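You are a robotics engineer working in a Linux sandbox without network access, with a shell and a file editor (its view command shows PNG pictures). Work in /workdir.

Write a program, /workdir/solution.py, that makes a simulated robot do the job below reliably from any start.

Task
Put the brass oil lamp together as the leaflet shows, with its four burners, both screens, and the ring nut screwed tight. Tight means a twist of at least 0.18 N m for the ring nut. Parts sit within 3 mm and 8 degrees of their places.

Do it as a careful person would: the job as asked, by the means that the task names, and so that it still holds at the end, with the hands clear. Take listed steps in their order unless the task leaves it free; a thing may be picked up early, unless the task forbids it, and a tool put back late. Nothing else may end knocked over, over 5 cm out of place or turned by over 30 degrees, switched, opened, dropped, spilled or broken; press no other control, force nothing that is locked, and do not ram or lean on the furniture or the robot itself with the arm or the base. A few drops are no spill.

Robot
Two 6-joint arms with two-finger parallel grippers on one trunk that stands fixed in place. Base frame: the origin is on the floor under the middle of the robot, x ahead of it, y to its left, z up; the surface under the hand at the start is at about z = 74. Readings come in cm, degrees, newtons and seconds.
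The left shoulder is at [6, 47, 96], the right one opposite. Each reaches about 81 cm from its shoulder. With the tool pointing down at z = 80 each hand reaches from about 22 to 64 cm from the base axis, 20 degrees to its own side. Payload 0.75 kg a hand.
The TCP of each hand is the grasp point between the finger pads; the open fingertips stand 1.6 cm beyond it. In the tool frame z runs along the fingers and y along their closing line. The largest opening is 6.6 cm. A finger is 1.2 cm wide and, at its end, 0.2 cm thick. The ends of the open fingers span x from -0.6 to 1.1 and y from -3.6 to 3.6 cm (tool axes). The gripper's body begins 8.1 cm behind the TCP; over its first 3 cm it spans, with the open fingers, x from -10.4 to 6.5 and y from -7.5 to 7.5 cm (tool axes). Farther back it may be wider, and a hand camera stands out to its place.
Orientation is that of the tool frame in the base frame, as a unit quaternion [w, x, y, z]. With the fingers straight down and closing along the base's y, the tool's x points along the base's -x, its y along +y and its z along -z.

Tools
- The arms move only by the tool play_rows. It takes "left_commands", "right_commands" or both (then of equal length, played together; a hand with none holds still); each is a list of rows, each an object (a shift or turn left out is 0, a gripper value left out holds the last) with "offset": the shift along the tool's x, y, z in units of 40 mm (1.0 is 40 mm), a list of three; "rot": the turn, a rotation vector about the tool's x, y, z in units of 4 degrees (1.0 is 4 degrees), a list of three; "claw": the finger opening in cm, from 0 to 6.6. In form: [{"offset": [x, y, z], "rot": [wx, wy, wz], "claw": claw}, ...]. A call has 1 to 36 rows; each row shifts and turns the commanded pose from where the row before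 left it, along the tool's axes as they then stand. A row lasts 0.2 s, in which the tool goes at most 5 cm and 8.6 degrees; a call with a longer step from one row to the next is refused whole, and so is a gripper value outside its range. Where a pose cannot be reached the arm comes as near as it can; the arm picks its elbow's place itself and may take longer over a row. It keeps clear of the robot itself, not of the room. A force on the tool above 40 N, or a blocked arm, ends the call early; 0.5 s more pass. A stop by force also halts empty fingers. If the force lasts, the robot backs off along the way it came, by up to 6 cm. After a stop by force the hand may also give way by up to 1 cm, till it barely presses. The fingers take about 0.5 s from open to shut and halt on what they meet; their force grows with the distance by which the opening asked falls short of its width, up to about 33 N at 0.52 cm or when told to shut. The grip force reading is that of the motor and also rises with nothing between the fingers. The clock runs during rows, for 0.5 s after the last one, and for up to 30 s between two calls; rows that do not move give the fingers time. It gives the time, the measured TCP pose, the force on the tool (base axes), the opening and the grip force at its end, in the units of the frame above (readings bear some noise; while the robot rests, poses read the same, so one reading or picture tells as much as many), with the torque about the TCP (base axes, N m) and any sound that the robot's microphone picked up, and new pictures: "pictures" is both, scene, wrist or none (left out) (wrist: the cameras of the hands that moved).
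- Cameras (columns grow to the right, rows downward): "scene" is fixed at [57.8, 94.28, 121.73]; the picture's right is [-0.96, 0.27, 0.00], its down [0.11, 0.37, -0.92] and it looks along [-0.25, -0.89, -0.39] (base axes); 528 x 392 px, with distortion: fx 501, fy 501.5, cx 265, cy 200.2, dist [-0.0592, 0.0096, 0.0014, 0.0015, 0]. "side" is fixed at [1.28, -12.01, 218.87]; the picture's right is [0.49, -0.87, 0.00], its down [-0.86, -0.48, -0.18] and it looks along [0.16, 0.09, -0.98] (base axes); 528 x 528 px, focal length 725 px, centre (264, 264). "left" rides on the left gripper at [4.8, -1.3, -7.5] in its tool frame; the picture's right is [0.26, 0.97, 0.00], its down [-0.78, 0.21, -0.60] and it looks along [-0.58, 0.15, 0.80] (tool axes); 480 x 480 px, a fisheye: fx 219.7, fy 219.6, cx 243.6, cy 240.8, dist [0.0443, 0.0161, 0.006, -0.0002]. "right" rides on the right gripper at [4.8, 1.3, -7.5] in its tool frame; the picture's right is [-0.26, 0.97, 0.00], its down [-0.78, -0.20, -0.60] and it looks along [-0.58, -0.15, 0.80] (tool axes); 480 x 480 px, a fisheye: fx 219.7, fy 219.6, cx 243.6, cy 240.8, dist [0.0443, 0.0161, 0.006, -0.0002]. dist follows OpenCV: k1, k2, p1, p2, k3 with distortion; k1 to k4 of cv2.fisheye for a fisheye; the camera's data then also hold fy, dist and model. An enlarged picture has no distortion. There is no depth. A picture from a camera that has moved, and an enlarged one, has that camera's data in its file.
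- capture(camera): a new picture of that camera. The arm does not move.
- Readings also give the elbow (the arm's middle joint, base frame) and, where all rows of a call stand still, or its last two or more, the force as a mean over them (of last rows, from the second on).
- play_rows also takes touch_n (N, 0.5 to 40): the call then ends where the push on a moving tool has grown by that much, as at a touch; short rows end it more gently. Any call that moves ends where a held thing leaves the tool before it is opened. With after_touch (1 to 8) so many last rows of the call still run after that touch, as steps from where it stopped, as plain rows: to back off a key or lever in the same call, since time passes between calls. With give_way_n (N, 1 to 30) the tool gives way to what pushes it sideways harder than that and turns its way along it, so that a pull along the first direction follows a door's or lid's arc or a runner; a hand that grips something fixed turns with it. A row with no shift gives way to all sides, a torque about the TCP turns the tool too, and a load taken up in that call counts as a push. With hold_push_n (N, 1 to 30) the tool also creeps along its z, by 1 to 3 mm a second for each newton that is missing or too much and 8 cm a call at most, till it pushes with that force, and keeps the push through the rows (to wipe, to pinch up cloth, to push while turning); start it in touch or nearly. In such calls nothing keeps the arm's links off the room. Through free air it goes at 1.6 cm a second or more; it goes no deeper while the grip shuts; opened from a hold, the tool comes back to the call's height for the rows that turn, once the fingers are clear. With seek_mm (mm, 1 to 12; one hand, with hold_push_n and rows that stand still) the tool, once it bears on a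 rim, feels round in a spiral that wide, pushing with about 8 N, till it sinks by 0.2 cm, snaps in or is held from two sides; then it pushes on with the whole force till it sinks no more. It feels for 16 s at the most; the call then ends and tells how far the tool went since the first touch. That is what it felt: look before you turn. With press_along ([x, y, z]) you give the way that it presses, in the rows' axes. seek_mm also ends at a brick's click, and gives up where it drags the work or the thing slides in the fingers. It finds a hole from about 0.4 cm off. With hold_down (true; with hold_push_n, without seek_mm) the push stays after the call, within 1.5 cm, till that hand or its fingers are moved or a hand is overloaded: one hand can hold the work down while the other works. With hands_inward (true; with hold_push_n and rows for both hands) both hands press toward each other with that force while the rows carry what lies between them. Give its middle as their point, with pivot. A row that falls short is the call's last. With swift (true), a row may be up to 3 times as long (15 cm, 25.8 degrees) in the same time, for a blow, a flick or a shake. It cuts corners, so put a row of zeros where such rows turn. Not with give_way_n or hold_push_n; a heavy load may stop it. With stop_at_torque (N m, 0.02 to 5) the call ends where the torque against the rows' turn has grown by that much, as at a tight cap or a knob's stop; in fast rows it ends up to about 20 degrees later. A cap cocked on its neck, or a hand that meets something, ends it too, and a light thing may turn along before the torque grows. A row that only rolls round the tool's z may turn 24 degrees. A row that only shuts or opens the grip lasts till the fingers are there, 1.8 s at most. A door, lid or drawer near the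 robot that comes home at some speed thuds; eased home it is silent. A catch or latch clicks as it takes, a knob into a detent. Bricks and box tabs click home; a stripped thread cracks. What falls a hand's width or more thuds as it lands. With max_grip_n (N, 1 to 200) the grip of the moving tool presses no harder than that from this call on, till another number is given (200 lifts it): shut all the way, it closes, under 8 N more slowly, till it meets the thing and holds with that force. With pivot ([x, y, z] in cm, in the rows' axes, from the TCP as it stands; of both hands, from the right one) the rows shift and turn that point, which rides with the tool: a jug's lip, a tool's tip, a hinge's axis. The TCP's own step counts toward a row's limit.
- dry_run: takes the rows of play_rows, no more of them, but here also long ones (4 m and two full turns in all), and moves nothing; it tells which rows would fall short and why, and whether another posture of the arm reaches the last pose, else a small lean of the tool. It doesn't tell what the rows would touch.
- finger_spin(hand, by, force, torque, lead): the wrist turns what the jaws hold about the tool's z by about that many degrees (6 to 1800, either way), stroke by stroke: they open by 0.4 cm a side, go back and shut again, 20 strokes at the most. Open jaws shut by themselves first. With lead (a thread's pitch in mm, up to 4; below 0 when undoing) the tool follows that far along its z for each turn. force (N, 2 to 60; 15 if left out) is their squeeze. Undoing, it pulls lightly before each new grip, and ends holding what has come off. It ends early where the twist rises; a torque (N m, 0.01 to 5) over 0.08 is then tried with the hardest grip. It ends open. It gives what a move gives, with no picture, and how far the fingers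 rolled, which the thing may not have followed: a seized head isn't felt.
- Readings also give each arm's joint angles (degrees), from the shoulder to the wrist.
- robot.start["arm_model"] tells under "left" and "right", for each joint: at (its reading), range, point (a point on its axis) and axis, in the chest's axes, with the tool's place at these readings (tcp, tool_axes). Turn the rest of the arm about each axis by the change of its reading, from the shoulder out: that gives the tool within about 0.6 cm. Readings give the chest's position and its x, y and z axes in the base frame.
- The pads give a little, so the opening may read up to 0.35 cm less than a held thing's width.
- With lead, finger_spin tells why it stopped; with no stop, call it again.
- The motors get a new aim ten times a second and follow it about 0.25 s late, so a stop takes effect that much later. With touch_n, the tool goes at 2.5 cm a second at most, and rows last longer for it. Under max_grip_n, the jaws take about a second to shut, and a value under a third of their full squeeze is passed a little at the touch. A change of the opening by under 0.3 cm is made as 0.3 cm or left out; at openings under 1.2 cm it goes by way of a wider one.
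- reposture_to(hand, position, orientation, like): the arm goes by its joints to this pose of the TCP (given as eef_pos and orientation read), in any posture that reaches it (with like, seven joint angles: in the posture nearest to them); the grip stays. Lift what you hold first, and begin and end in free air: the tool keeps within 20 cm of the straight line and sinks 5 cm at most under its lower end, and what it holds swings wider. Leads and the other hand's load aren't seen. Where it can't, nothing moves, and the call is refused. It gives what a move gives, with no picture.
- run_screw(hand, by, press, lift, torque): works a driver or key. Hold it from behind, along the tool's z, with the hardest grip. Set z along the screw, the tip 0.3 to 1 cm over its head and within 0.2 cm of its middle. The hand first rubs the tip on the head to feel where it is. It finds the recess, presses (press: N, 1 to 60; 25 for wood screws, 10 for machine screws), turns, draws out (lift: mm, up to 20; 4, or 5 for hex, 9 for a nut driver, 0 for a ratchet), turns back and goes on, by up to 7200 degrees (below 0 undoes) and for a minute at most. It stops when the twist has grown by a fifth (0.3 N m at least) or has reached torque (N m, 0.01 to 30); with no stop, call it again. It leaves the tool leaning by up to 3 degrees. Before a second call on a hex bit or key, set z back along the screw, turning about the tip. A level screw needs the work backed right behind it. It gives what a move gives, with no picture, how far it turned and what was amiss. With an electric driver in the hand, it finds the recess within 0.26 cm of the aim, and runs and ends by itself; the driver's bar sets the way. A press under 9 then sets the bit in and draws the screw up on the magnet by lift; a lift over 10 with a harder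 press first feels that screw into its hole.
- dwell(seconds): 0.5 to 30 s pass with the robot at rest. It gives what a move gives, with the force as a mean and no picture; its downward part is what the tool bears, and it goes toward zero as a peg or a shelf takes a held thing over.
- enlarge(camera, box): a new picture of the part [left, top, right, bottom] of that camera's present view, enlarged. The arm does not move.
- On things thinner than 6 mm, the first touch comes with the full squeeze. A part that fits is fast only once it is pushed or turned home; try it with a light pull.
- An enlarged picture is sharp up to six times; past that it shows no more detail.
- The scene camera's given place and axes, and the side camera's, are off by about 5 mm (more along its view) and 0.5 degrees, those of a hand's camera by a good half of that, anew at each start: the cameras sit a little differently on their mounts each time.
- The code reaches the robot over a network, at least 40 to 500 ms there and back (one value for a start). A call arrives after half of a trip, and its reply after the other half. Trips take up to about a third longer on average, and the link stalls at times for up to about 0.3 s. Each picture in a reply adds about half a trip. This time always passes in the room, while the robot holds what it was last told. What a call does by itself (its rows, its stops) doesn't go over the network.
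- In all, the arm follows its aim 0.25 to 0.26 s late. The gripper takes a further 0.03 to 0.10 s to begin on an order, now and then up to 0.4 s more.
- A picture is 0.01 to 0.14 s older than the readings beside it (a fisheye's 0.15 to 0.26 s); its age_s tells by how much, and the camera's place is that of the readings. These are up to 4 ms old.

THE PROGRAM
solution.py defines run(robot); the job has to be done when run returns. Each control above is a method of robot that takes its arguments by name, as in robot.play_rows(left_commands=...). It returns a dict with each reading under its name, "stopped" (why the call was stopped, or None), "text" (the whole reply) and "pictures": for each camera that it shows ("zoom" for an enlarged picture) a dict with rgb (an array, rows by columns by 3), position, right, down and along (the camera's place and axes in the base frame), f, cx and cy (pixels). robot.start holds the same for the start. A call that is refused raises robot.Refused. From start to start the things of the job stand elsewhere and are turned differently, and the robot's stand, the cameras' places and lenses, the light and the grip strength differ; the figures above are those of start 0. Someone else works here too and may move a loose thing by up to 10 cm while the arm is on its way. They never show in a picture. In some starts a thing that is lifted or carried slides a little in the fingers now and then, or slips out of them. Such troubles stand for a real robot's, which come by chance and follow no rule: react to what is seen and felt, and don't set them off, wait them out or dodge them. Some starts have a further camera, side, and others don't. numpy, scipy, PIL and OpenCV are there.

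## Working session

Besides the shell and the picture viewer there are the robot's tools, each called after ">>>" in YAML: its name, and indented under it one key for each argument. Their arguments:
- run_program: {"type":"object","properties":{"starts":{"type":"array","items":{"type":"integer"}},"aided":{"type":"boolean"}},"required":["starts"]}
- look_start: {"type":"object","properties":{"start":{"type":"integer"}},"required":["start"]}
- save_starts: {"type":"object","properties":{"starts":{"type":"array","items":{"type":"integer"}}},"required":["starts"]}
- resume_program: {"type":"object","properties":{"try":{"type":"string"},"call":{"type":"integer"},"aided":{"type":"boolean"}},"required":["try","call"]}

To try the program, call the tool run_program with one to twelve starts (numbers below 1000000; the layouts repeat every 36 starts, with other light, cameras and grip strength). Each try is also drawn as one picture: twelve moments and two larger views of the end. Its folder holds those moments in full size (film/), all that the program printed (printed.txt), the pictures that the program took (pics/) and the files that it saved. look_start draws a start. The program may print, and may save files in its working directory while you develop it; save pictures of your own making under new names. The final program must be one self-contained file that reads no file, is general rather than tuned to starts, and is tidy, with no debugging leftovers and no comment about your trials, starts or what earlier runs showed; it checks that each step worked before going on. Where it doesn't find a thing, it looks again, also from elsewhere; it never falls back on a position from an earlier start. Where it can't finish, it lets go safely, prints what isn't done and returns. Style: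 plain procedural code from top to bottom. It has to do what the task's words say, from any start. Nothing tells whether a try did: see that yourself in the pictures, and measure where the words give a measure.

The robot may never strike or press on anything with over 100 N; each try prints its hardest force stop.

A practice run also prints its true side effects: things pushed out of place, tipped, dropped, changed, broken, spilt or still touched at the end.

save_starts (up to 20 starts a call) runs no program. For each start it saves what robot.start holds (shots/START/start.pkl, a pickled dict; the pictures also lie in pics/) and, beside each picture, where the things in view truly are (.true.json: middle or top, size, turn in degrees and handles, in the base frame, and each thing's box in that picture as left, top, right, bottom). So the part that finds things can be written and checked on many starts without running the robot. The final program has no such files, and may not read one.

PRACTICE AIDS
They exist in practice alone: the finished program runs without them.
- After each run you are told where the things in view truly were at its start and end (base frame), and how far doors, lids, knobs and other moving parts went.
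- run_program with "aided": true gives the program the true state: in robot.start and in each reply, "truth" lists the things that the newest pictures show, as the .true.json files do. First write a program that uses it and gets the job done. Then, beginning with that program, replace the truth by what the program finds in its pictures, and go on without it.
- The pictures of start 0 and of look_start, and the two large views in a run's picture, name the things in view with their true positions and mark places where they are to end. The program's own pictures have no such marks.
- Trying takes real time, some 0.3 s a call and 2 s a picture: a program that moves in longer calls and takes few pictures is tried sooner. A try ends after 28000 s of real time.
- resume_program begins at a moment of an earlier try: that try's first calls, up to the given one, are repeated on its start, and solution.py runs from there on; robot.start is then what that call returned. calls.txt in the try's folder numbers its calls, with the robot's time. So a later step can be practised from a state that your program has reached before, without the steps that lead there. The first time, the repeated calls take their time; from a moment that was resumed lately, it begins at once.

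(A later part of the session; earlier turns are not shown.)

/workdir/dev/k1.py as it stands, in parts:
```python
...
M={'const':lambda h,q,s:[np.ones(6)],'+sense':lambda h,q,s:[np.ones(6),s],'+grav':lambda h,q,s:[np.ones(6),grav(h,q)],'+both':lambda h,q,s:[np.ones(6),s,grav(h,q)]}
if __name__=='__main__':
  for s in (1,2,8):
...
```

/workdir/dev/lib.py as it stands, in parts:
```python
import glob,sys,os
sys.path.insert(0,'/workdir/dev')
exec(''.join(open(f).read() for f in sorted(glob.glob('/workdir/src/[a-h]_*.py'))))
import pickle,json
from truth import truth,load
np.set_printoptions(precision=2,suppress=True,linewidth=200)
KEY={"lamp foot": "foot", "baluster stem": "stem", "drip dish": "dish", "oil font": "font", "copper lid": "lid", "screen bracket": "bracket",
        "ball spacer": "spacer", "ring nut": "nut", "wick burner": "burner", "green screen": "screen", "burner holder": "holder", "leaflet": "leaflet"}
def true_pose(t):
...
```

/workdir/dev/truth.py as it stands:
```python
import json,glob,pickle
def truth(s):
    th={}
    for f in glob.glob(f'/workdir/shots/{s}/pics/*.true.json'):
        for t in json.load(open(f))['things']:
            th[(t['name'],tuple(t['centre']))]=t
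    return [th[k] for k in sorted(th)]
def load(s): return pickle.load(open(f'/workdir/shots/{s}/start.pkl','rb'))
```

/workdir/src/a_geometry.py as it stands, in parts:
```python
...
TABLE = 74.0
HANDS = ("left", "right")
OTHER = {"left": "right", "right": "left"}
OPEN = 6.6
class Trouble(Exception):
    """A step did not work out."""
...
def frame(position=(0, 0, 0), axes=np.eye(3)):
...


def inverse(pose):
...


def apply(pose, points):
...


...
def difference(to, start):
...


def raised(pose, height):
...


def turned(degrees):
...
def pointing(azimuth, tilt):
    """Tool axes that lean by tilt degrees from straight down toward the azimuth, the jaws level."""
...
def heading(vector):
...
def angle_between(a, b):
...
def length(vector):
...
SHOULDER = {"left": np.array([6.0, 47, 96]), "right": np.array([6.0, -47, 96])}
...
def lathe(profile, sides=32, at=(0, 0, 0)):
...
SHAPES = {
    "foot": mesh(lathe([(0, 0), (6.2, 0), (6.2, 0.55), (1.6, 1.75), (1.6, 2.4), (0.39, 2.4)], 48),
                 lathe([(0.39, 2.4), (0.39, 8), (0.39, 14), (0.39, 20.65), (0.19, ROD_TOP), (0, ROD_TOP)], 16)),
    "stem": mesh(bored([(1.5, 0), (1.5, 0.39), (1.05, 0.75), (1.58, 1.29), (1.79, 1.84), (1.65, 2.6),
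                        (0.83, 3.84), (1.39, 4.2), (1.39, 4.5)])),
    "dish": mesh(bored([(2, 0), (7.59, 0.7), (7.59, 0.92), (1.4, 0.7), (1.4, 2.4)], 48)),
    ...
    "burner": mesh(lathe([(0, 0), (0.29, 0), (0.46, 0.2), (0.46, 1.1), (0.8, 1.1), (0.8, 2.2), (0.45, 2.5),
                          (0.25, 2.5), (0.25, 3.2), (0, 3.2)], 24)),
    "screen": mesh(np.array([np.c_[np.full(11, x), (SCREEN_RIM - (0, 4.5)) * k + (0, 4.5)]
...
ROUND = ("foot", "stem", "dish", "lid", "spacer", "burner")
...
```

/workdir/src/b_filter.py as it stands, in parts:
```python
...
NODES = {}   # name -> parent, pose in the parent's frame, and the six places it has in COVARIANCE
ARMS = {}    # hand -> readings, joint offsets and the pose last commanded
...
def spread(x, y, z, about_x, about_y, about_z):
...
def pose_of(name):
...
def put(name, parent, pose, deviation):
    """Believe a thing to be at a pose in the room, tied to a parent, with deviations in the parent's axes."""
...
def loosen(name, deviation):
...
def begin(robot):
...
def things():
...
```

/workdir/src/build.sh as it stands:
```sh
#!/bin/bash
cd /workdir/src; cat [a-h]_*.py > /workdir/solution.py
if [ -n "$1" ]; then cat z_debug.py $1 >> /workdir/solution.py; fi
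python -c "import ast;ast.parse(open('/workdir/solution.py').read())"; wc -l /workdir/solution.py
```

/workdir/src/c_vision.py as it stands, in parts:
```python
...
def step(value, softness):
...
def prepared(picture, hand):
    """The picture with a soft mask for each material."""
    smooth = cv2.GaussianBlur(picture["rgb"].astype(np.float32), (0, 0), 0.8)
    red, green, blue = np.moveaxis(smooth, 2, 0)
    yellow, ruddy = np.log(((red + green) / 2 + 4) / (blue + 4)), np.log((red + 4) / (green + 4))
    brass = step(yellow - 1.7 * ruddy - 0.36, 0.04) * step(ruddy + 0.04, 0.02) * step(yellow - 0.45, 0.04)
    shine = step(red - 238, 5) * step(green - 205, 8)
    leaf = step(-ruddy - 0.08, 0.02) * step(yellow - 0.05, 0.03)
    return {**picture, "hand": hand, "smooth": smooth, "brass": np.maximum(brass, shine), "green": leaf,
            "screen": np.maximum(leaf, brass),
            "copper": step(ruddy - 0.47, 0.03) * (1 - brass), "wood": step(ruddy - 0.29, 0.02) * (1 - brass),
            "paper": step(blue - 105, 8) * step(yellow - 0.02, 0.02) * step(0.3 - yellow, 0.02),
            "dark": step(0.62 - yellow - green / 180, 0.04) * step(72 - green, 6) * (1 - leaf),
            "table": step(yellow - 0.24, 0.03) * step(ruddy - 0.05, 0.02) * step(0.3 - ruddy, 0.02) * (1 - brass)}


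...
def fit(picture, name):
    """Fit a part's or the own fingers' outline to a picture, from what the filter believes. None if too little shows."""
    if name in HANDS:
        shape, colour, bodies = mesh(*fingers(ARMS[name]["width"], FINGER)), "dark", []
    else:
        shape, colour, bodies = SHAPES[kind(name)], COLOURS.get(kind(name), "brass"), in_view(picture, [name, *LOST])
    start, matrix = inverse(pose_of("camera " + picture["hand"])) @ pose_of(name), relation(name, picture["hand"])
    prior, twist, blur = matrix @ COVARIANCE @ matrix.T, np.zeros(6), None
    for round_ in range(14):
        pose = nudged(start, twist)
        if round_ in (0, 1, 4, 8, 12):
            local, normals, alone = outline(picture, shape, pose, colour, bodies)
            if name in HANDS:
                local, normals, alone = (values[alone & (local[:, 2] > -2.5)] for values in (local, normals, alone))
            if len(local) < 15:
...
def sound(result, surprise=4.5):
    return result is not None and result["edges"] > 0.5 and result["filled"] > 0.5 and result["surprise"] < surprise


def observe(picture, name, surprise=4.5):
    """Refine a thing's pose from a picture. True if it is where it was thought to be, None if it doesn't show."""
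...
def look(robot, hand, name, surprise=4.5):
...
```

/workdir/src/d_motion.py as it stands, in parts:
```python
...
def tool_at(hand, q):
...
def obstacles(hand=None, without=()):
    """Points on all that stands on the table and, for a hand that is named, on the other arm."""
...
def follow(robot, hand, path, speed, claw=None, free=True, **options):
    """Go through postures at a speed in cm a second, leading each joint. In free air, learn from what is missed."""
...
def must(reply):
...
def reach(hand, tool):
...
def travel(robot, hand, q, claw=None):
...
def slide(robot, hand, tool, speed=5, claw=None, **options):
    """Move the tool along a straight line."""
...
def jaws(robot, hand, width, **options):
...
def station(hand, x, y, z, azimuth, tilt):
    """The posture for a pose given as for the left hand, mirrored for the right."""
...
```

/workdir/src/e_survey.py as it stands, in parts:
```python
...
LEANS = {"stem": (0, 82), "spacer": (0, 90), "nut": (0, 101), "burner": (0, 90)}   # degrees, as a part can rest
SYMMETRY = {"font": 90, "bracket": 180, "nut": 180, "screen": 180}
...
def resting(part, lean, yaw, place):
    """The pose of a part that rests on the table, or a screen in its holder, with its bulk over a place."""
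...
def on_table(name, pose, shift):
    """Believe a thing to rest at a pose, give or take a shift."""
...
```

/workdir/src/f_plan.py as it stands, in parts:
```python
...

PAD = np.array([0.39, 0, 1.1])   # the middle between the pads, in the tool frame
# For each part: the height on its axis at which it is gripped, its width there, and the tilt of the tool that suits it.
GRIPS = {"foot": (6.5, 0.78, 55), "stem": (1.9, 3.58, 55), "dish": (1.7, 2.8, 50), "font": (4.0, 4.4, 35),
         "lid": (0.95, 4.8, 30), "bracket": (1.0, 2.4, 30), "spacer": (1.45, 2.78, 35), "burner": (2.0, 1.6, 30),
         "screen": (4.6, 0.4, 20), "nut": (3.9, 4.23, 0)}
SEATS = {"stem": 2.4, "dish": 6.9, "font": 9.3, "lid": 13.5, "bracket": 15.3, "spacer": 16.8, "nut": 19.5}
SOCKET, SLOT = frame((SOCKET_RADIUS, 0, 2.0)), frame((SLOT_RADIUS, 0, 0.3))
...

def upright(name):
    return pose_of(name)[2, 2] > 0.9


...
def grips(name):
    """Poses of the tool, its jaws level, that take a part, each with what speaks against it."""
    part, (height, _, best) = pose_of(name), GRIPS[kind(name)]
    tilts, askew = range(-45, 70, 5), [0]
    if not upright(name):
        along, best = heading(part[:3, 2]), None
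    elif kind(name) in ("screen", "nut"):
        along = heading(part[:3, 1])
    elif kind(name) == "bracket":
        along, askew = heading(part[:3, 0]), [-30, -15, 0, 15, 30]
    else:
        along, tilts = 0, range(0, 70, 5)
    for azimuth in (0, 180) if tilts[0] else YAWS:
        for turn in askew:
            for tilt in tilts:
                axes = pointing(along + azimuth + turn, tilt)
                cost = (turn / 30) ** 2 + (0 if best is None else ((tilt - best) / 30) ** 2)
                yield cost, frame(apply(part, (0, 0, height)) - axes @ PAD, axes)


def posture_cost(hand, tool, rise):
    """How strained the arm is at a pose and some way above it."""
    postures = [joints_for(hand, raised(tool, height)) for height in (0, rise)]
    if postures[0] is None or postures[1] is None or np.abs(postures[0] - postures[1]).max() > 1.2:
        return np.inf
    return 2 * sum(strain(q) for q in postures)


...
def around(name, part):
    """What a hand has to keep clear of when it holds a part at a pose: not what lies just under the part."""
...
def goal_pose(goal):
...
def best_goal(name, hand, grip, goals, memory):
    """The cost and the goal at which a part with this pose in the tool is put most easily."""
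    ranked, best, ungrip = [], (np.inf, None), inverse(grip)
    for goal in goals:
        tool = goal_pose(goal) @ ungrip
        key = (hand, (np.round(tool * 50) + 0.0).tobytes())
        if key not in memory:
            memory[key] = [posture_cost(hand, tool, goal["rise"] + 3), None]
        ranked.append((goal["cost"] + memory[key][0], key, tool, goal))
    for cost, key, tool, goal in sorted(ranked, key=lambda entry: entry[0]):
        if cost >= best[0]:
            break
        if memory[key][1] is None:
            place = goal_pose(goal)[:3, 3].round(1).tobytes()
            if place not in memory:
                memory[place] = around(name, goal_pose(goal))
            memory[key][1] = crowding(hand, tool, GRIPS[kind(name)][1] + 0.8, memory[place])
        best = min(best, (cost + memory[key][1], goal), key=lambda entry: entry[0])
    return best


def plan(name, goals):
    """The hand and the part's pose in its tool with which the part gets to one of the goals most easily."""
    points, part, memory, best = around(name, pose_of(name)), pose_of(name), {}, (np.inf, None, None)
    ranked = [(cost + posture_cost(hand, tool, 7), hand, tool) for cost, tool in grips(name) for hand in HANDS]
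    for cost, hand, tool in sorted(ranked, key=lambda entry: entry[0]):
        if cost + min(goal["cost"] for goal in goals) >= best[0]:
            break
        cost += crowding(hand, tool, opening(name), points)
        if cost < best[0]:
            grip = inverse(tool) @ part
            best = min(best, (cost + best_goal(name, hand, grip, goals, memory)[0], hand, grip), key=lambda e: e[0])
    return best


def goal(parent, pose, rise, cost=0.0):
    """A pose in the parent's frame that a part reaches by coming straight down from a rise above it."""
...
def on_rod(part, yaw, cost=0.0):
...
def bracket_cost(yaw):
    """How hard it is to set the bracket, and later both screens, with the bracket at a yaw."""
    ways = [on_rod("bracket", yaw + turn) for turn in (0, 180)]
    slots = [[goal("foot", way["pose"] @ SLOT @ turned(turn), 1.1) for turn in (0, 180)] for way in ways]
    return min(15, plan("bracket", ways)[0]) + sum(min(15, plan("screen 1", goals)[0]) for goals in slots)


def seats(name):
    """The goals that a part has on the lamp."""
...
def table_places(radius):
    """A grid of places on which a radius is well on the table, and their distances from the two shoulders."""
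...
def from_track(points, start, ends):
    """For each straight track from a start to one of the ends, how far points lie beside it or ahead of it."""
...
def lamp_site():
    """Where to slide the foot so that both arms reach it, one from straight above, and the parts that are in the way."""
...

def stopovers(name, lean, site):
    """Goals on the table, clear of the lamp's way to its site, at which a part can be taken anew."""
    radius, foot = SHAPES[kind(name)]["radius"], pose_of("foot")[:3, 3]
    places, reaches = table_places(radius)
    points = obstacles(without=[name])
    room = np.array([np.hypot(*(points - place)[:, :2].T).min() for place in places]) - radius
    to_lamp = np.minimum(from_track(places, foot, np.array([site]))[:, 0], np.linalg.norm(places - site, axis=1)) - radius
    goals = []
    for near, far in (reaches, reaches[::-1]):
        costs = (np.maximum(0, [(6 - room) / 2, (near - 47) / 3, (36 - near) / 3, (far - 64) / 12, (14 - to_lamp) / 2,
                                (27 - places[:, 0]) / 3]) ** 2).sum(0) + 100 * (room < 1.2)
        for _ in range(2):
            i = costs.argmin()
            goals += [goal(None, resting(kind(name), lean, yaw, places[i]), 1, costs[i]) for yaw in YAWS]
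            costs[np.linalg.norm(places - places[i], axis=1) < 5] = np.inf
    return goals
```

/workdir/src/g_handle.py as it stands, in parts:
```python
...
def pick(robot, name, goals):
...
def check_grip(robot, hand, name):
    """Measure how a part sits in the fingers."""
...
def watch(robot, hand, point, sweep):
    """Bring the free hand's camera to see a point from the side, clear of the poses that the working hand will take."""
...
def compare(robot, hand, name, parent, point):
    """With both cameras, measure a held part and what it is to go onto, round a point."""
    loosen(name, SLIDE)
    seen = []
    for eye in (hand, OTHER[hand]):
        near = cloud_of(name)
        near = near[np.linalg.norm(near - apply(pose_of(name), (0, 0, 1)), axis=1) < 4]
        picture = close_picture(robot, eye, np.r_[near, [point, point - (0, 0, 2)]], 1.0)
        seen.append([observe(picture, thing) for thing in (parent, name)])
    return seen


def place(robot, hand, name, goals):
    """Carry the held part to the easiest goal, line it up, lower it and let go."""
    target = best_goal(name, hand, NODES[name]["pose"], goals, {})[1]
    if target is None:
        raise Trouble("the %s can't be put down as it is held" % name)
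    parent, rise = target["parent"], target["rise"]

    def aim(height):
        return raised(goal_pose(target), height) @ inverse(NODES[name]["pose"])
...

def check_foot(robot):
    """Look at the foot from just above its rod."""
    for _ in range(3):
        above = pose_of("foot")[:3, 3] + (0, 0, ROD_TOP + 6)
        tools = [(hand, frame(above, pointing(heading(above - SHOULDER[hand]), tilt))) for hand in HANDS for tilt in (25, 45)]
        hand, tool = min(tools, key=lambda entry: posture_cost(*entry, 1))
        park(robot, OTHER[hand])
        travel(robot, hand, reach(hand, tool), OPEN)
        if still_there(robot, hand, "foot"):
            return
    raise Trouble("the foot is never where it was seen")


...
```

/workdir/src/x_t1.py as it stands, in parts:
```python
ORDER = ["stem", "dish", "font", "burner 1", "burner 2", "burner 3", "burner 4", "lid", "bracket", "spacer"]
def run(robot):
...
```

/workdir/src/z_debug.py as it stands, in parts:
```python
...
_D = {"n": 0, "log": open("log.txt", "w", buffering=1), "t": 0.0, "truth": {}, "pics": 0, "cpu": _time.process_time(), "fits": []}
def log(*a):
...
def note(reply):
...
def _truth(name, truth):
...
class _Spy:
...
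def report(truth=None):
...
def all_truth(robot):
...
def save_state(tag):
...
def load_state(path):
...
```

View /workdir/dev/g.png

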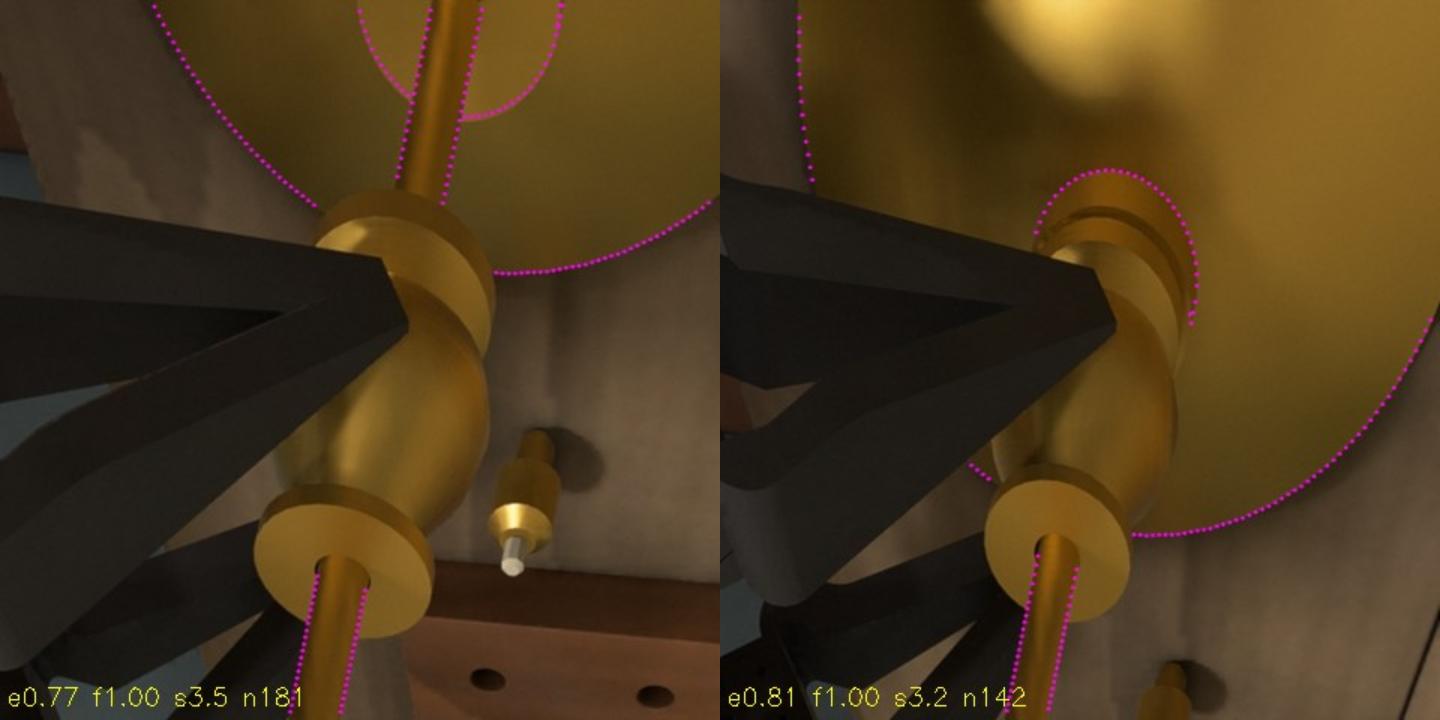

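```bash
cd /workdir/src; python - <<'E'
def sub(f,a,b,n=1):
    s=open(f).read(); assert a in s,(f,a); open(f,'w').write(s.replace(a,b,n))
sub('a_geometry.py','(1.6, 1.75), (1.6, 2.4), (0.39, 2.4)]','(1.6, 1.75), (1.6, 2.55), (0.39, 2.55)]')
sub('a_geometry.py','lathe([(0.39, 2.4), (0.39, 8)','lathe([(0.39, 2.55), (0.39, 8)')
sub('a_geometry.py','(0.25, 2.5), (0.25, 3.2), (0, 3.2)]','(0.26, 2.5), (0.26, 3.08), (0.18, 3.2), (0, 3.2)]')
sub('f_plan.py','{"stem": 2.4, "dish": 6.9, "font": 9.3, "lid": 13.5, "bracket": 15.3, "spacer": 16.8, "nut": 19.5}','{"stem": 2.55, "dish": 7.05, "font": 9.48, "lid": 13.66, "bracket": 15.46, "spacer": 16.96, "nut": 19.66}')
sub('c_vision.py','''            "screen": np.maximum(leaf, brass),
''','''            "screen": np.maximum(leaf, brass), "wick": step(0.24 - yellow, 0.03) * step(green - 70, 6),
''')
sub('c_vision.py','''    start, matrix = inverse(pose_of("camera " + picture["hand"]))''','''    if kind(name) == "burner":
        picture = {**picture, colour: np.maximum(picture[colour], picture["wick"])}
    start, matrix = inverse(pose_of("camera " + picture["hand"]))''')
sub('c_vision.py','''    return result is not None and result["edges"] > 0.5 and result["filled"] > 0.5 and result["surprise"] < surprise''',
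'''    return (result is not None and result["surprise"] < surprise and result["filled"] > 0.55
            and result["edges"] > min(0.5, 0.36 + 0.07 * result["surprise"]))''')
sub('f_plan.py','''    if not upright(name):
        along, best = heading(part[:3, 2]), None
    elif kind(name) in ("screen", "nut"):
        along = heading(part[:3, 1])
''','''    if not upright(name):
        along, best = heading(part[:3, 2]), None
    elif kind(name) == "nut":
        along, tilts, pad = heading(part[:3, 1]), [0], np.array([0, 0, 0.4])   # the wrist's roll must turn it in place
    elif kind(name) == "screen":
        along = heading(part[:3, 1])
''')
sub('f_plan.py','tilts, askew = range(-45, 70, 5), [0]','tilts, askew, pad = range(-45, 70, 5), [0], PAD')
sub('f_plan.py','''        along, tilts = 0, range(0, 70, 5)
    for azimuth in (0, 180) if tilts[0] else YAWS:''','''        along, tilts = 0, range(0, 70, 5)
    for azimuth in YAWS if upright(name) and kind(name) in ROUND + ("font",) else (0, 180):''')
sub('f_plan.py','- axes @ PAD, axes)','- axes @ pad, axes)')
s=open('g_handle.py').read()
i=s.index('def place('); j=s.index('def check_foot')
s=s[:i]+'''def carry(robot, hand, name, goals):
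    """Bring the held part over the easiest of its goals. Gives that goal."""
    target = best_goal(name, hand, NODES[name]["pose"], goals, {})[1]
    if target is None:
        raise Trouble("the %s can't be put down as it is held" % name)
    travel(robot, hand, reach(hand, holding(name, target, target["rise"] + 3)))
    check_grip(robot, hand, name)
    return target


def holding(name, target, height):
    """The tool's pose at which the held part is a height above its goal."""
    return raised(goal_pose(target), height) @ inverse(NODES[name]["pose"])


def off_goal(name, target):
    return difference(pose_of(name), goal_pose(target))


def line_up(robot, hand, name, target):
    """Come down in steps till the part hangs just over its rod or hole. Errors are mended on the way down only."""
    parent, rise, limit = target["parent"], target["rise"], 0.05 if kind(name) == "screen" else 0.1
    loosen("foot", spread(0.4, 0.4, 0, 0, 0, 1))
    loosen(parent, spread(0, 0, 0, 0, 0, 2))
    look(robot, OTHER[hand], "foot")
    for attempt in range(6):
        for height in (1.3, 0.7, 0.35) if attempt else (3, 1.5, 0.8, 0.35):
            must(slide(robot, hand, holding(name, target, rise + height)))
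            seen = compare(robot, hand, name, parent, raised(goal_pose(target), rise)[:3, 3])
        log("off", off_goal(name, target)[:3], np.degrees(off_goal(name, target)[3:]), seen)
        if all(seen) and length(off_goal(name, target)[:2]) < limit + 0.01 * attempt:
            return
    raise Trouble("the %s can't be lined up" % name)


def lower(robot, hand, name, target):
    """Lower a part that is lined up, looking on the way. False if it sticks."""
    rise = target["rise"]
    first = max(0.0, rise - 1.5)
    for height in [rise - 0.6, *np.linspace(first, 0, int(first / 5) + 1 + (first > 0))]:
        r = must(slide(robot, hand, holding(name, target, height), 3, free=False))
        compare(robot, hand, name, target["parent"], pose_of(name)[:3, 3])
        off = off_goal(name, target)
        log("down", height, off[:3], np.degrees(off[3:]), r[hand + "_wrist_force"])
        if length(off[:2]) > 0.5 or off[2] > height + (0.9 if height else 0.45):
            return False
    return True


def place(robot, hand, name, goals):
    """Carry the held part to a goal, put it there and let go."""
    target = carry(robot, hand, name, goals)
    rise = target["rise"]
    if target["parent"] is None:
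        for height in (2, 0.8, 0):
            must(slide(robot, hand, holding(name, target, height), 3, free=height > 0))
        return let_go(robot, hand, name, target)
    watch(robot, OTHER[hand], raised(goal_pose(target), rise)[:3, 3], [holding(name, target, h) for h in (rise, rise / 2, 0)])
    for _ in range(5):
        line_up(robot, hand, name, target)
        if lower(robot, hand, name, target):
            return let_go(robot, hand, name, target)
        must(slide(robot, hand, raised(pose_of(hand), rise + 2 - off_goal(name, target)[2]), 3, free=False))
    raise Trouble("the %s doesn't go into its place" % name)


def let_go(robot, hand, name, target):
    jaws(robot, hand, min(OPEN, GRIPS[kind(name)][1] + 1))
    pose = goal_pose(target)
    pose = pose @ turned(heading((inverse(pose) @ pose_of(name))[:3, 0]))
    if target["parent"] is None:
        on_table(name, pose, 0.4)
    else:
        put(name, target["parent"], pose, spread(0.05, 0.05, 0.15, 1.5, 1.5, 3 if kind(name) in SYMMETRY else 0.1))
    must(slide(robot, hand, pose_of(hand) @ frame((0, 0, -4))))
    for eye in HANDS if target["parent"] else [hand]:
        look(robot, eye, name)
    log("rests", off_goal(name, target)[:3], np.degrees(off_goal(name, target)[3:]))


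'''+s[j:]
s=s.replace('''    """With both cameras, measure a held part and what it is to go onto, round a point."""''','''    """With both cameras, measure round a point what a held part is to go onto, and the part. Tells which were seen."""''')
s=s.replace('''        seen.append([observe(picture, thing) for thing in (parent, name)])
    return seen''','''        seen.append([bool(observe(picture, thing)) for thing in (parent, name)])
    return np.any(seen, 0)''')
open('g_handle.py','w').write(s)
E
cat > x_t2.py <<'E'
def rolled(hand, tool, roll):
    q = reach(hand, tool); q[5] = np.radians(roll); return q
def screw(robot, hand):
    name = "nut"; target = carry(robot, hand, name, seats(name)); rise = target["rise"]
    base = holding(name, target, rise)
    watch(robot, OTHER[hand], raised(goal_pose(target), rise)[:3, 3], [tool_at(hand, rolled(hand, base, r)) for r in (0, -90, -45, 45, 90)])
    line_up(robot, hand, name, target); save_state("lined")
    log("in hand", NODES[name]["pose"][:3, 3], NODES[name]["pose"][:3, 2])
    for h in (rise - 0.4, rise - 0.9):
        r = slide(robot, hand, holding(name, target, h), 2, free=False)
        compare(robot, hand, name, "foot", pose_of(name)[:3, 3]); log("down", h, off_goal(name, target)[:3], r[hand + "_wrist_force"])
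    for stroke in range(8):
        q = ARMS[hand]["joints"].copy(); h = off_goal(name, target)[2]
        end = rolled(hand, raised(holding(name, target, h), -0.3), 90)
        r = follow(robot, hand, [end], 5, free=False, stop_at_torque=0.3)
        log("stroke", stroke, np.degrees(ARMS[hand]["joints"]), r[hand + "_torque"], r[hand + "_wrist_force"], r["stopped"])
        compare(robot, hand, name, "foot", pose_of(name)[:3, 3]); log("nut", off_goal(name, target)[:3], angle_between(pose_of(name)[:3, 2], np.array([0, 0, 1.])), _truth(name, _D["truth"]))
        if r["stopped"]: break
        jaws(robot, hand, 5.6); put(name, "foot", pose_of(name), spread(0.05, 0.05, 0.1, 2, 2, 2))
        q = ARMS[hand]["joints"].copy(); q[5] -= np.pi
        follow(robot, hand, [q], 5)
        for eye in HANDS: look(robot, eye, name)
        log("free nut", off_goal(name, target)[:3], angle_between(pose_of(name)[:3, 2], np.array([0, 0, 1.])), _truth(name, _D["truth"]))
        jaws(robot, hand, 0); put(name, hand, pose_of(name), spread(0.05, 0.05, 0.05, 1, 1, 2))
        target = on_rod(name, heading((inverse(pose_of("foot")) @ pose_of(name))[:3, 0]))
def run(robot):
    robot = _Spy(robot)
    try:
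        load_state("/workdir/runs/015_start3/state_spacer.pkl"); note(robot.start)
        site = pose_of("foot")[:3, 3]
        goals = stopovers("nut", 0, site); place(robot, pick(robot, "nut", goals), "nut", goals); save_state("stood")
        hand = pick(robot, "nut", seats("nut")); screw(robot, hand)
    except Exception: print(_tb.format_exc()[-600:])
    report(all_truth(robot))
    print("t", _D["t"], "pics", _D["pics"], "cpu", _time.process_time() - _D["cpu"])
E
./build.sh x_t2.py; grep "STATE spacer" ../runs/015_start3/log.txt; tail -4 ../runs/015_start3/calls.txt
```

```text
1596 /workdir/solution.py
 783.5 STATE spacer call 578
577 783.6 s enlarge
578 784.1 s enlarge
579 784.5 s capture
580 784.6 s capture
```

>>> resume_program:
  try: "015_start3"
  call: 578
  aided: true

```text
start 3: the program ran to its end; ended at 822 s after 21 calls; force stops 0; side effects: none; picture: runs/017_start3/film.png
truly, at the start (base frame, cm): lamp foot middle [51.1, 3.4, 84.5], turned 95.0 degrees; baluster stem middle [32.9, 10.8, 76.2], turned -15.0 degrees; drip dish middle [40.3, 28.8, 75.2], turned 91.0 degrees; oil font middle [57.5, 24.9, 76.1], turned -175.0 degrees; wick burner middle [39.6, -27.3, 75.6], turned -131.0 degrees; wick burner middle [37.0, -3.8, 75.6], turned 69.0 degrees; wick burner middle [39.3, 0.6, 75.6], turned 55.0 degrees; wick burner middle [62.2, 5.5, 75.6], turned 108.0 degrees; copper lid middle [65.0, 42.0, 74.9], turned -75.0 degrees; screen bracket middle [57.1, -17.1, 74.7], turned 95.0 degrees; ball spacer middle [30.5, 1.4, 75.4], turned 170.0 degrees; green screen middle [48.7, -10.4, 78.2], turned -87.0 degrees; green screen middle [49.1, -16.3, 78.2], turned -87.0 degrees; ring nut middle [48.8, -25.8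, 74.9], turned 89.0 degrees; burner holder middle [43.1, -13.4, 74.8], turned -87.0 degrees
truly, at the end (base frame, cm): lamp foot middle [35.7, 7.0, 84.5], turned 94.0 degrees; baluster stem middle [35.7, 7.0, 78.8], turned -15.0 degrees; drip dish middle [35.7, 7.0, 82.3], turned 118.0 degrees; oil font middle [35.7, 7.0, 85.6], turned 131.0 degrees; wick burner middle [35.3, 0.8, 87.1], turned -88.0 degrees; wick burner middle [29.5, 7.4, 87.1], turned 29.0 degrees; wick burner middle [36.1, 13.2, 87.1], turned 69.0 degrees; wick burner middle [41.9, 6.6, 87.1], turned 44.0 degrees; copper lid middle [35.7, 7.0, 88.6], turned -125.0 degrees; screen bracket middle [35.7, 7.0, 90.2], turned 124.0 degrees; ball spacer middle [35.7, 7.0, 92.3], turned 165.0 degrees; green screen middle [48.7, -10.4, 78.2], turned -87.0 degrees; green screen middle [49.1, -16.3, 78.2], turned -87.0 degrees; ring nut middle [41.0, -28.4, 77.1], turned -135.0 degrees; burner holder middle [43.1, -13.4, 74.8], turned -87.0 degrees
Traceback (most recent call last):
  File "solution.py", line 1593, in run
    hand = pick(robot, "nut", seats("nut")); screw(robot, hand)
  File "solution.py", line 1557, in wrapped
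    try: return fn(*a, **k)
                ~~^^^^^^^^^
  File "solution.py", line 1321, in pick
    hand = grasp(robot, name, goals)
  File "solution.py", line 1557, in wrapped
    try: return fn(*a, **k)
                ~~^^^^^^^^^
  File "solution.py", line 1294, in grasp
    raise Trouble("no hand can take the " + name)
<run_path>.Trouble: no hand can take the nut

t 821.8 pics 6 cpu 3.937305718
```

```bash
cd /workdir/src; python - <<'E'
def sub(f,a,b,n=1):
    s=open(f).read(); assert a in s,(f,a); open(f,'w').write(s.replace(a,b,n))
s=open('f_plan.py').read()
i=s.index('def upright(name)'); j=s.index('def posture_cost')
s=s[:i]+'''def upright(pose):
    return pose[2, 2] > 0.9


def opening(name):
    return min(OPEN, GRIPS[kind(name)][1] + 2)


def grips(name, part):
    """Poses of the tool, its jaws level, that take a part at a pose, each with what speaks against it."""
    height, _, best = GRIPS[kind(name)]
    along, azimuths, askew, tilts = 0, (0, 180), [0], range(-45, 70, 5)
    if not upright(part):
        along, best = heading(part[:3, 2]), None
    elif kind(name) in ("screen", "nut"):
        along = heading(part[:3, 1])
    elif kind(name) == "bracket":
        along, askew = heading(part[:3, 0]), [-30, -15, 0, 15, 30]
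    else:
        azimuths, tilts = YAWS, range(0, 70, 5)
    for azimuth in azimuths:
        for turn in askew:
            for tilt in tilts:
                axes = pointing(along + azimuth + turn, tilt)
                pad = ROLLING_PAD if kind(name) == "nut" and tilt == best else PAD
                cost = (turn / 30) ** 2 + (0 if best is None else ((tilt - best) / 30) ** 2)
                yield cost, frame(apply(part, (0, 0, height)) - axes @ pad, axes)


'''+s[j:]
s=s.replace('''PAD = np.array([0.39, 0, 1.1])   # the middle between the pads, in the tool frame
''','''PAD = np.array([0.39, 0, 1.1])        # the middle between the pads, in the tool frame
ROLLING_PAD = np.array([0, 0, 0.4])   # a place between the pads that stays put when the wrist rolls
''')
s=s.replace('''        tool = goal_pose(goal) @ ungrip
        key =''','''        tool = goal_pose(goal) @ ungrip
        if kind(name) == "nut" and goal["parent"] and angle_between(grip[:3, 2], np.array([0, 0, -1])) > 4:
            continue
        key =''')
s=s.replace('''def plan(name, goals):
    """The hand and the part's pose in its tool with which the part gets to one of the goals most easily."""
    points, part, memory, best = around(name, pose_of(name)), pose_of(name), {}, (np.inf, None, None)
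    ranked = [(cost + posture_cost(hand, tool, 7), hand, tool) for cost, tool in grips(name) for hand in HANDS]''','''def plan(name, goals, part=None):
    """The cost, the hand and the part's pose in its tool with which a part gets to one of the goals most easily."""
    part = pose_of(name) if part is None else part
    points, memory, best = around(name, part), {}, (np.inf, None, None)
    ranked = [(cost + posture_cost(hand, tool, 7), hand, tool) for cost, tool in grips(name, part) for hand in HANDS]''')
i=s.index('def stopovers')
s=s[:i]+'''def free_places(name, site):
    """Places all over the table with room for a part, clear of the lamp's way to its site, and how cramped they are."""
    radius, foot = SHAPES[kind(name)]["radius"], pose_of("foot")[:3, 3]
    places, reaches = table_places(radius)
    points = obstacles(without=[name])
    room = np.array([np.hypot(*(points - place)[:, :2].T).min() for place in places]) - radius
    to_lamp = np.minimum(from_track(places, foot, np.array([site]))[:, 0], np.linalg.norm(places - site, axis=1)) - radius
    costs = (np.maximum(0, [(5 - room) / 2, (reaches.min(0) - 52) / 4, (36 - reaches.min(0)) / 3, (12.5 - to_lamp) / 1.5,
                            (27 - places[:, 0]) / 3]) ** 2).sum(0) + (reaches.max(0) - 50) / 40 + 99 * (room < 1.2)
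    chosen = []
    while len(chosen) < 10 and costs.min() < 20:
        best = costs.argmin()
        chosen.append((places[best], costs[best]))
        costs[np.linalg.norm(places - places[best], axis=1) < 8] = np.inf
    return chosen


def stopovers(name, site, onward=()):
    """Goals on the table at which a part can be taken anew; their costs take in the way to the onward goals."""
    part, goals = kind(name), []
    for place, cost in free_places(name, site):
        yaws = range(0, 180, 30) if part == "bracket" else [0]
        for yaw in yaws:
            further = plan(name, onward, resting(part, 0, yaw, place))[0] if onward else 0
            further = min(further, 25 + length(place - site) / 3)
            goals += [goal(None, resting(part, 0, yaw + turn, place), 1, cost + further + 4)
                      for turn in ((0, 180) if part == "bracket" else YAWS)]
        if part in LEANS and not upright(pose_of(name)):   # or turn it, lying, so that its foot points away from the arm
            away = heading(min((place - SHOULDER[hand] for hand in HANDS), key=length))
            goals += [goal(None, resting(part, LEANS[part][1], away - 90 + turn, place), 1, cost + 20 + 20 * bool(onward))
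                      for turn in (-30, 0, 30)]
    return goals


def next_goals(name):
    """A part's seats, and stopovers too where the direct way is awkward."""
    goals = seats(name)
    if kind(name) == "screen" or plan(name, goals)[0] < min(goal["cost"] for goal in goals) + 7:
        return goals
    return goals + stopovers(name, pose_of("foot")[:3, 3], goals)
'''
open('f_plan.py','w').write(s)
E
cd ../dev; cat > p1.py <<'E'
from lib import *
import time
class R: pass
def setup(s):
    r=R(); r.start=load(s); begin(r); n={}
    for t in truth(s):
        k=KEY[t['name']]; n[k]=n.get(k,0)+1
        put(k+(' %d'%n[k] if k in('burner','screen') else ''),None,true_pose(t),np.zeros(6))
    put('table',None,frame((min(pose_of(n)[0,3]-{'dish':9,'foot':8}.get(n,3) for n in things() if n!='holder'),0,TABLE)),np.zeros(6))
    if 'leaflet' not in NODES: put('leaflet',None,frame((70,0,TABLE)),np.zeros(6))
    for h in HANDS: ARMS[h]['joints']=station(h,30,42,106,0,10)
def desc(tool): return "az%4.0f t%3.0f%s"%(heading(tool[:3,2]),angle_between(tool[:3,2],np.array([0,0,-1.])),'F' if tool[2,0]>0.01 else ' ')
def do(name,goals,out):
    c,h,g=plan(name,goals)
    if h is None: out.append((name+' FAIL',99)); return False
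    c2,t=best_goal(name,h,g,goals,{}); a=desc(pose_of(name)@inverse(g)); put(name,t['parent'],goal_pose(t),np.zeros(6)); c-=t['cost']
    out.append(("%s %s %.1f(%.1f)"%(name,h[0],c,c2-t['cost'])+('' if t['parent'] else ' @%.0f,%.0f%s'%(*goal_pose(t)[:2,3],'' if upright(goal_pose(t)) else 'L')),c if t['parent'] else 50)); return True
if __name__=="__main__":
  for s in map(int,sys.argv[1:]):
    setup(s); t0=time.time(); f0=pose_of('foot')[:2,3]; out=[]
    site,blockers=lamp_site()
    for name in blockers: do(name,stopovers(name,site),out)
    if length(site-pose_of('foot')[:3,3])>.1: do('foot',[goal(None,frame(site,pose_of('foot')[:3,:3]),0)],out)
    for name in ['stem','dish','font','burner 1','burner 2','burner 3','burner 4','lid','bracket','spacer','nut','screen 1','screen 2']:
        for k in range(4):
            if not do(name,next_goals(name),out) or NODES[name]['parent']: break
        else: out.append((name+' LOOP',99))
    print(s,f0.round(),'%.0fs'%(time.time()-t0),'; '.join(o for o,c in out if c>float(os.environ.get('C',6))),flush=True)
E
export OMP_NUM_THREADS=1; (timeout 550 python p1.py $(seq 0 17) > o1.txt 2>&1 &  timeout 550 python p1.py $(seq 18 35) > o2.txt 2>&1; wait); cat o1.txt o2.txt
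```

```text
0 [28. -0.] 42s stem l 8.1(2.3); dish l 6.5(2.8); nut FAIL
1 [53.  7.] 42s stem r 1.9(0.5) @30,19; burner 3 l 0.5(0.0) @39,19; foot r 4.3(2.6) @33,4; stem l 6.7(2.4); dish l 6.0(2.5); nut r 3.7(2.3) @50,-21; nut r 0.9(0.0) @38,-26; nut r 0.0(0.0) @38,-26; nut r 0.0(0.0) @38,-26; nut LOOP; screen 1 r 7.0(0.1)
2 [38. 10.] 26s foot r 4.4(2.7) @31,6; dish l 6.1(2.7); nut FAIL
3 [51.  3.] 49s spacer r 1.3(0.5) @51,-35; stem r 1.7(0.2) @58,-40; burner 2 l 0.4(0.1) @52,37; foot r 3.8(2.0) @36,8; nut r 4.8(3.5) @48,-25L; nut r 2.3(1.1) @39,-27L; nut r 2.2(1.1) @39,-27L; nut r 2.2(1.1) @39,-27L; nut LOOP
4 [49.  1.] 50s bracket l 4.6(0.9) @57,51; foot l 4.0(2.3) @35,-4; nut r 3.0(1.1) @54,-21L; nut r 2.2(1.1) @54,-21L; nut r 2.2(1.1) @54,-21L; nut r 2.2(1.1) @54,-21L; nut LOOP; screen 1 FAIL
5 [47.  5.] 62s nut l 4.6(1.3) @49,20L; foot r 3.8(2.2) @35,6; burner 3 r 4.8(1.1) @37,-26L; burner 3 r 2.0(1.0) @37,-26L; burner 3 r 2.0(1.0) @37,-26L; burner 3 r 2.0(1.0) @37,-26L; burner 3 LOOP; nut l 2.2(1.1) @34,21L; nut l 2.2(1.1) @34,21L; nut l 2.2(1.1) @34,21L; nut l 2.2(1.1) @34,21L; nut LOOP
6 [46.  5.] 63s burner 2 l 0.4(0.1) @44,18; foot l 4.3(2.3) @33,-6; bracket FAIL; nut r 4.9(1.9) @31,8L; nut l 5.8(2.4) @39,9; nut r 4.5(1.0) @41,-32; screen 2 FAIL
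7 [36.  0.] 42s foot l 4.3(2.2) @37,-6; stem l 7.0(3.6); nut r 2.9(1.2) @42,-32L; nut r 2.2(1.1) @42,-32L; nut r 2.2(1.1) @42,-32L; nut r 2.2(1.1) @42,-32L; nut LOOP
8 [49. 10.] 32s burner 1 r 0.4(0.1) @51,-21; burner 3 r 0.5(0.2) @48,-29; foot r 4.2(3.0) @33,6; nut r 4.1(0.1) @31,-21; nut r 0.2(0.0) @31,-21; nut r 0.0(0.0) @31,-21; nut r 0.0(0.0) @31,-21; nut LOOP
9 [52. -7.] 44s stem r 1.8(0.1) @39,7; burner 3 r 0.2(0.1) @32,6; foot l 3.7(2.3) @36,-8; nut r 2.9(1.3) @43,-37L; nut r 2.2(1.1) @43,-37L; nut r 2.2(1.1) @43,-37L; nut r 2.2(1.1) @43,-37L; nut LOOP
10 [53.  3.] 33s foot l 4.0(2.2) @33,-3; nut r 10.9(5.6) @49,-30L; nut r 6.0(2.6) @47,-30
11 [53.  5.] 25s stem r 1.6(0.2) @58,-38; burner 3 l 0.4(0.0) @49,20; foot r 3.7(2.4) @36,6; nut FAIL
12 [39.  4.] 23s foot l 4.4(2.2) @35,-8; nut FAIL
18 [27. -4.] 40s dish l 6.5(2.4); nut r 3.8(2.2) @48,-15
19 [41.  8.] 36s foot r 4.0(2.2) @35,6; stem r 6.4(3.6); nut r 2.6(1.2) @35,-21L; nut r 2.2(1.1) @35,-21L; nut r 2.2(1.1) @35,-21L; nut r 2.2(1.1) @35,-21L; nut LOOP
20 [42.  6.] 40s spacer r 1.3(0.6) @51,-21; burner 1 l 0.8(0.0) @36,26; burner 2 r 0.8(0.1) @35,-25; foot r 4.0(2.3) @33,4; dish l 6.0(2.5); nut r 2.8(1.1) @38,-26L; nut r 2.2(1.1) @38,-26L; nut r 2.2(1.1) @38,-26L; nut r 2.2(1.1) @38,-26L; nut LOOP
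21 [55.  5.] 41s stem l 1.8(0.3) @55,33; foot r 3.9(2.6) @34,4; nut r 7.4(1.8) @31,-11; nut l 5.4(1.5) @49,22
22 [37.  3.] 33s foot r 4.4(2.6) @31,3; nut r 2.2(1.1) @41,-26L; nut r 2.2(1.1) @41,-26L; nut r 2.2(1.1) @41,-26L; nut r 2.2(1.1) @41,-26L; nut LOOP
23 [30.  5.] 39s nut r 2.6(1.3) @43,-7L; nut r 2.6(1.1) @43,-6L; nut r 2.2(1.1) @43,-6L; nut r 2.2(1.1) @43,-6L; nut LOOP
24 [36. -2.] 25s foot l 4.2(2.2) @32,-3; nut r 4.0(2.6) @49,-32
25 [50.  6.] 34s nut r 4.7(2.6) @57,-33; foot l 4.3(2.2) @36,-6; spacer FAIL
26 [50. -2.] 29s spacer l 1.7(1.0) @44,12; burner 1 r 0.8(0.0) @32,-21; burner 2 r 0.3(0.1) @32,6; foot l 3.7(2.1) @37,-8; bracket r 6.6(2.4); nut r 11.7(3.6) @34,-24
27 [35. 10.] 66s bracket r 8.4(2.5); nut r 2.9(1.3) @55,-21L; nut r 2.2(1.1) @39,-26L; nut r 2.2(1.1) @39,-26L; nut r 2.2(1.1) @39,-26L; nut LOOP
28 [40. -9.] 41s foot l 3.9(2.2) @34,-9; nut r 3.5(1.5) @31,5L; nut l 5.9(2.5) @31,8; nut l 1.2(0.3) @31,7; nut l 0.3(0.1) @31,7; nut LOOP
29 [40. 11.] 37s stem r 1.8(0.2) @53,-22; burner 1 r 0.4(0.1) @53,-32; foot r 4.0(2.5) @32,6; stem r 6.9(3.9); nut r 4.0(0.1) @31,-21; nut r 0.2(0.0) @31,-21; nut r 0.0(0.0) @31,-21; nut r 0.0(0.0) @31,-21; nut LOOP; screen 2 FAIL
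30 [42.  5.] 53s nut l 2.2(1.1) @32,19L; foot r 4.1(2.4) @33,4; stem l 7.1(2.4); nut l 2.5(1.1) @33,19L; nut l 2.2(1.1) @33,19L; nut l 2.2(1.1) @33,19L; nut l 2.2(1.1) @33,19L; nut LOOP
```

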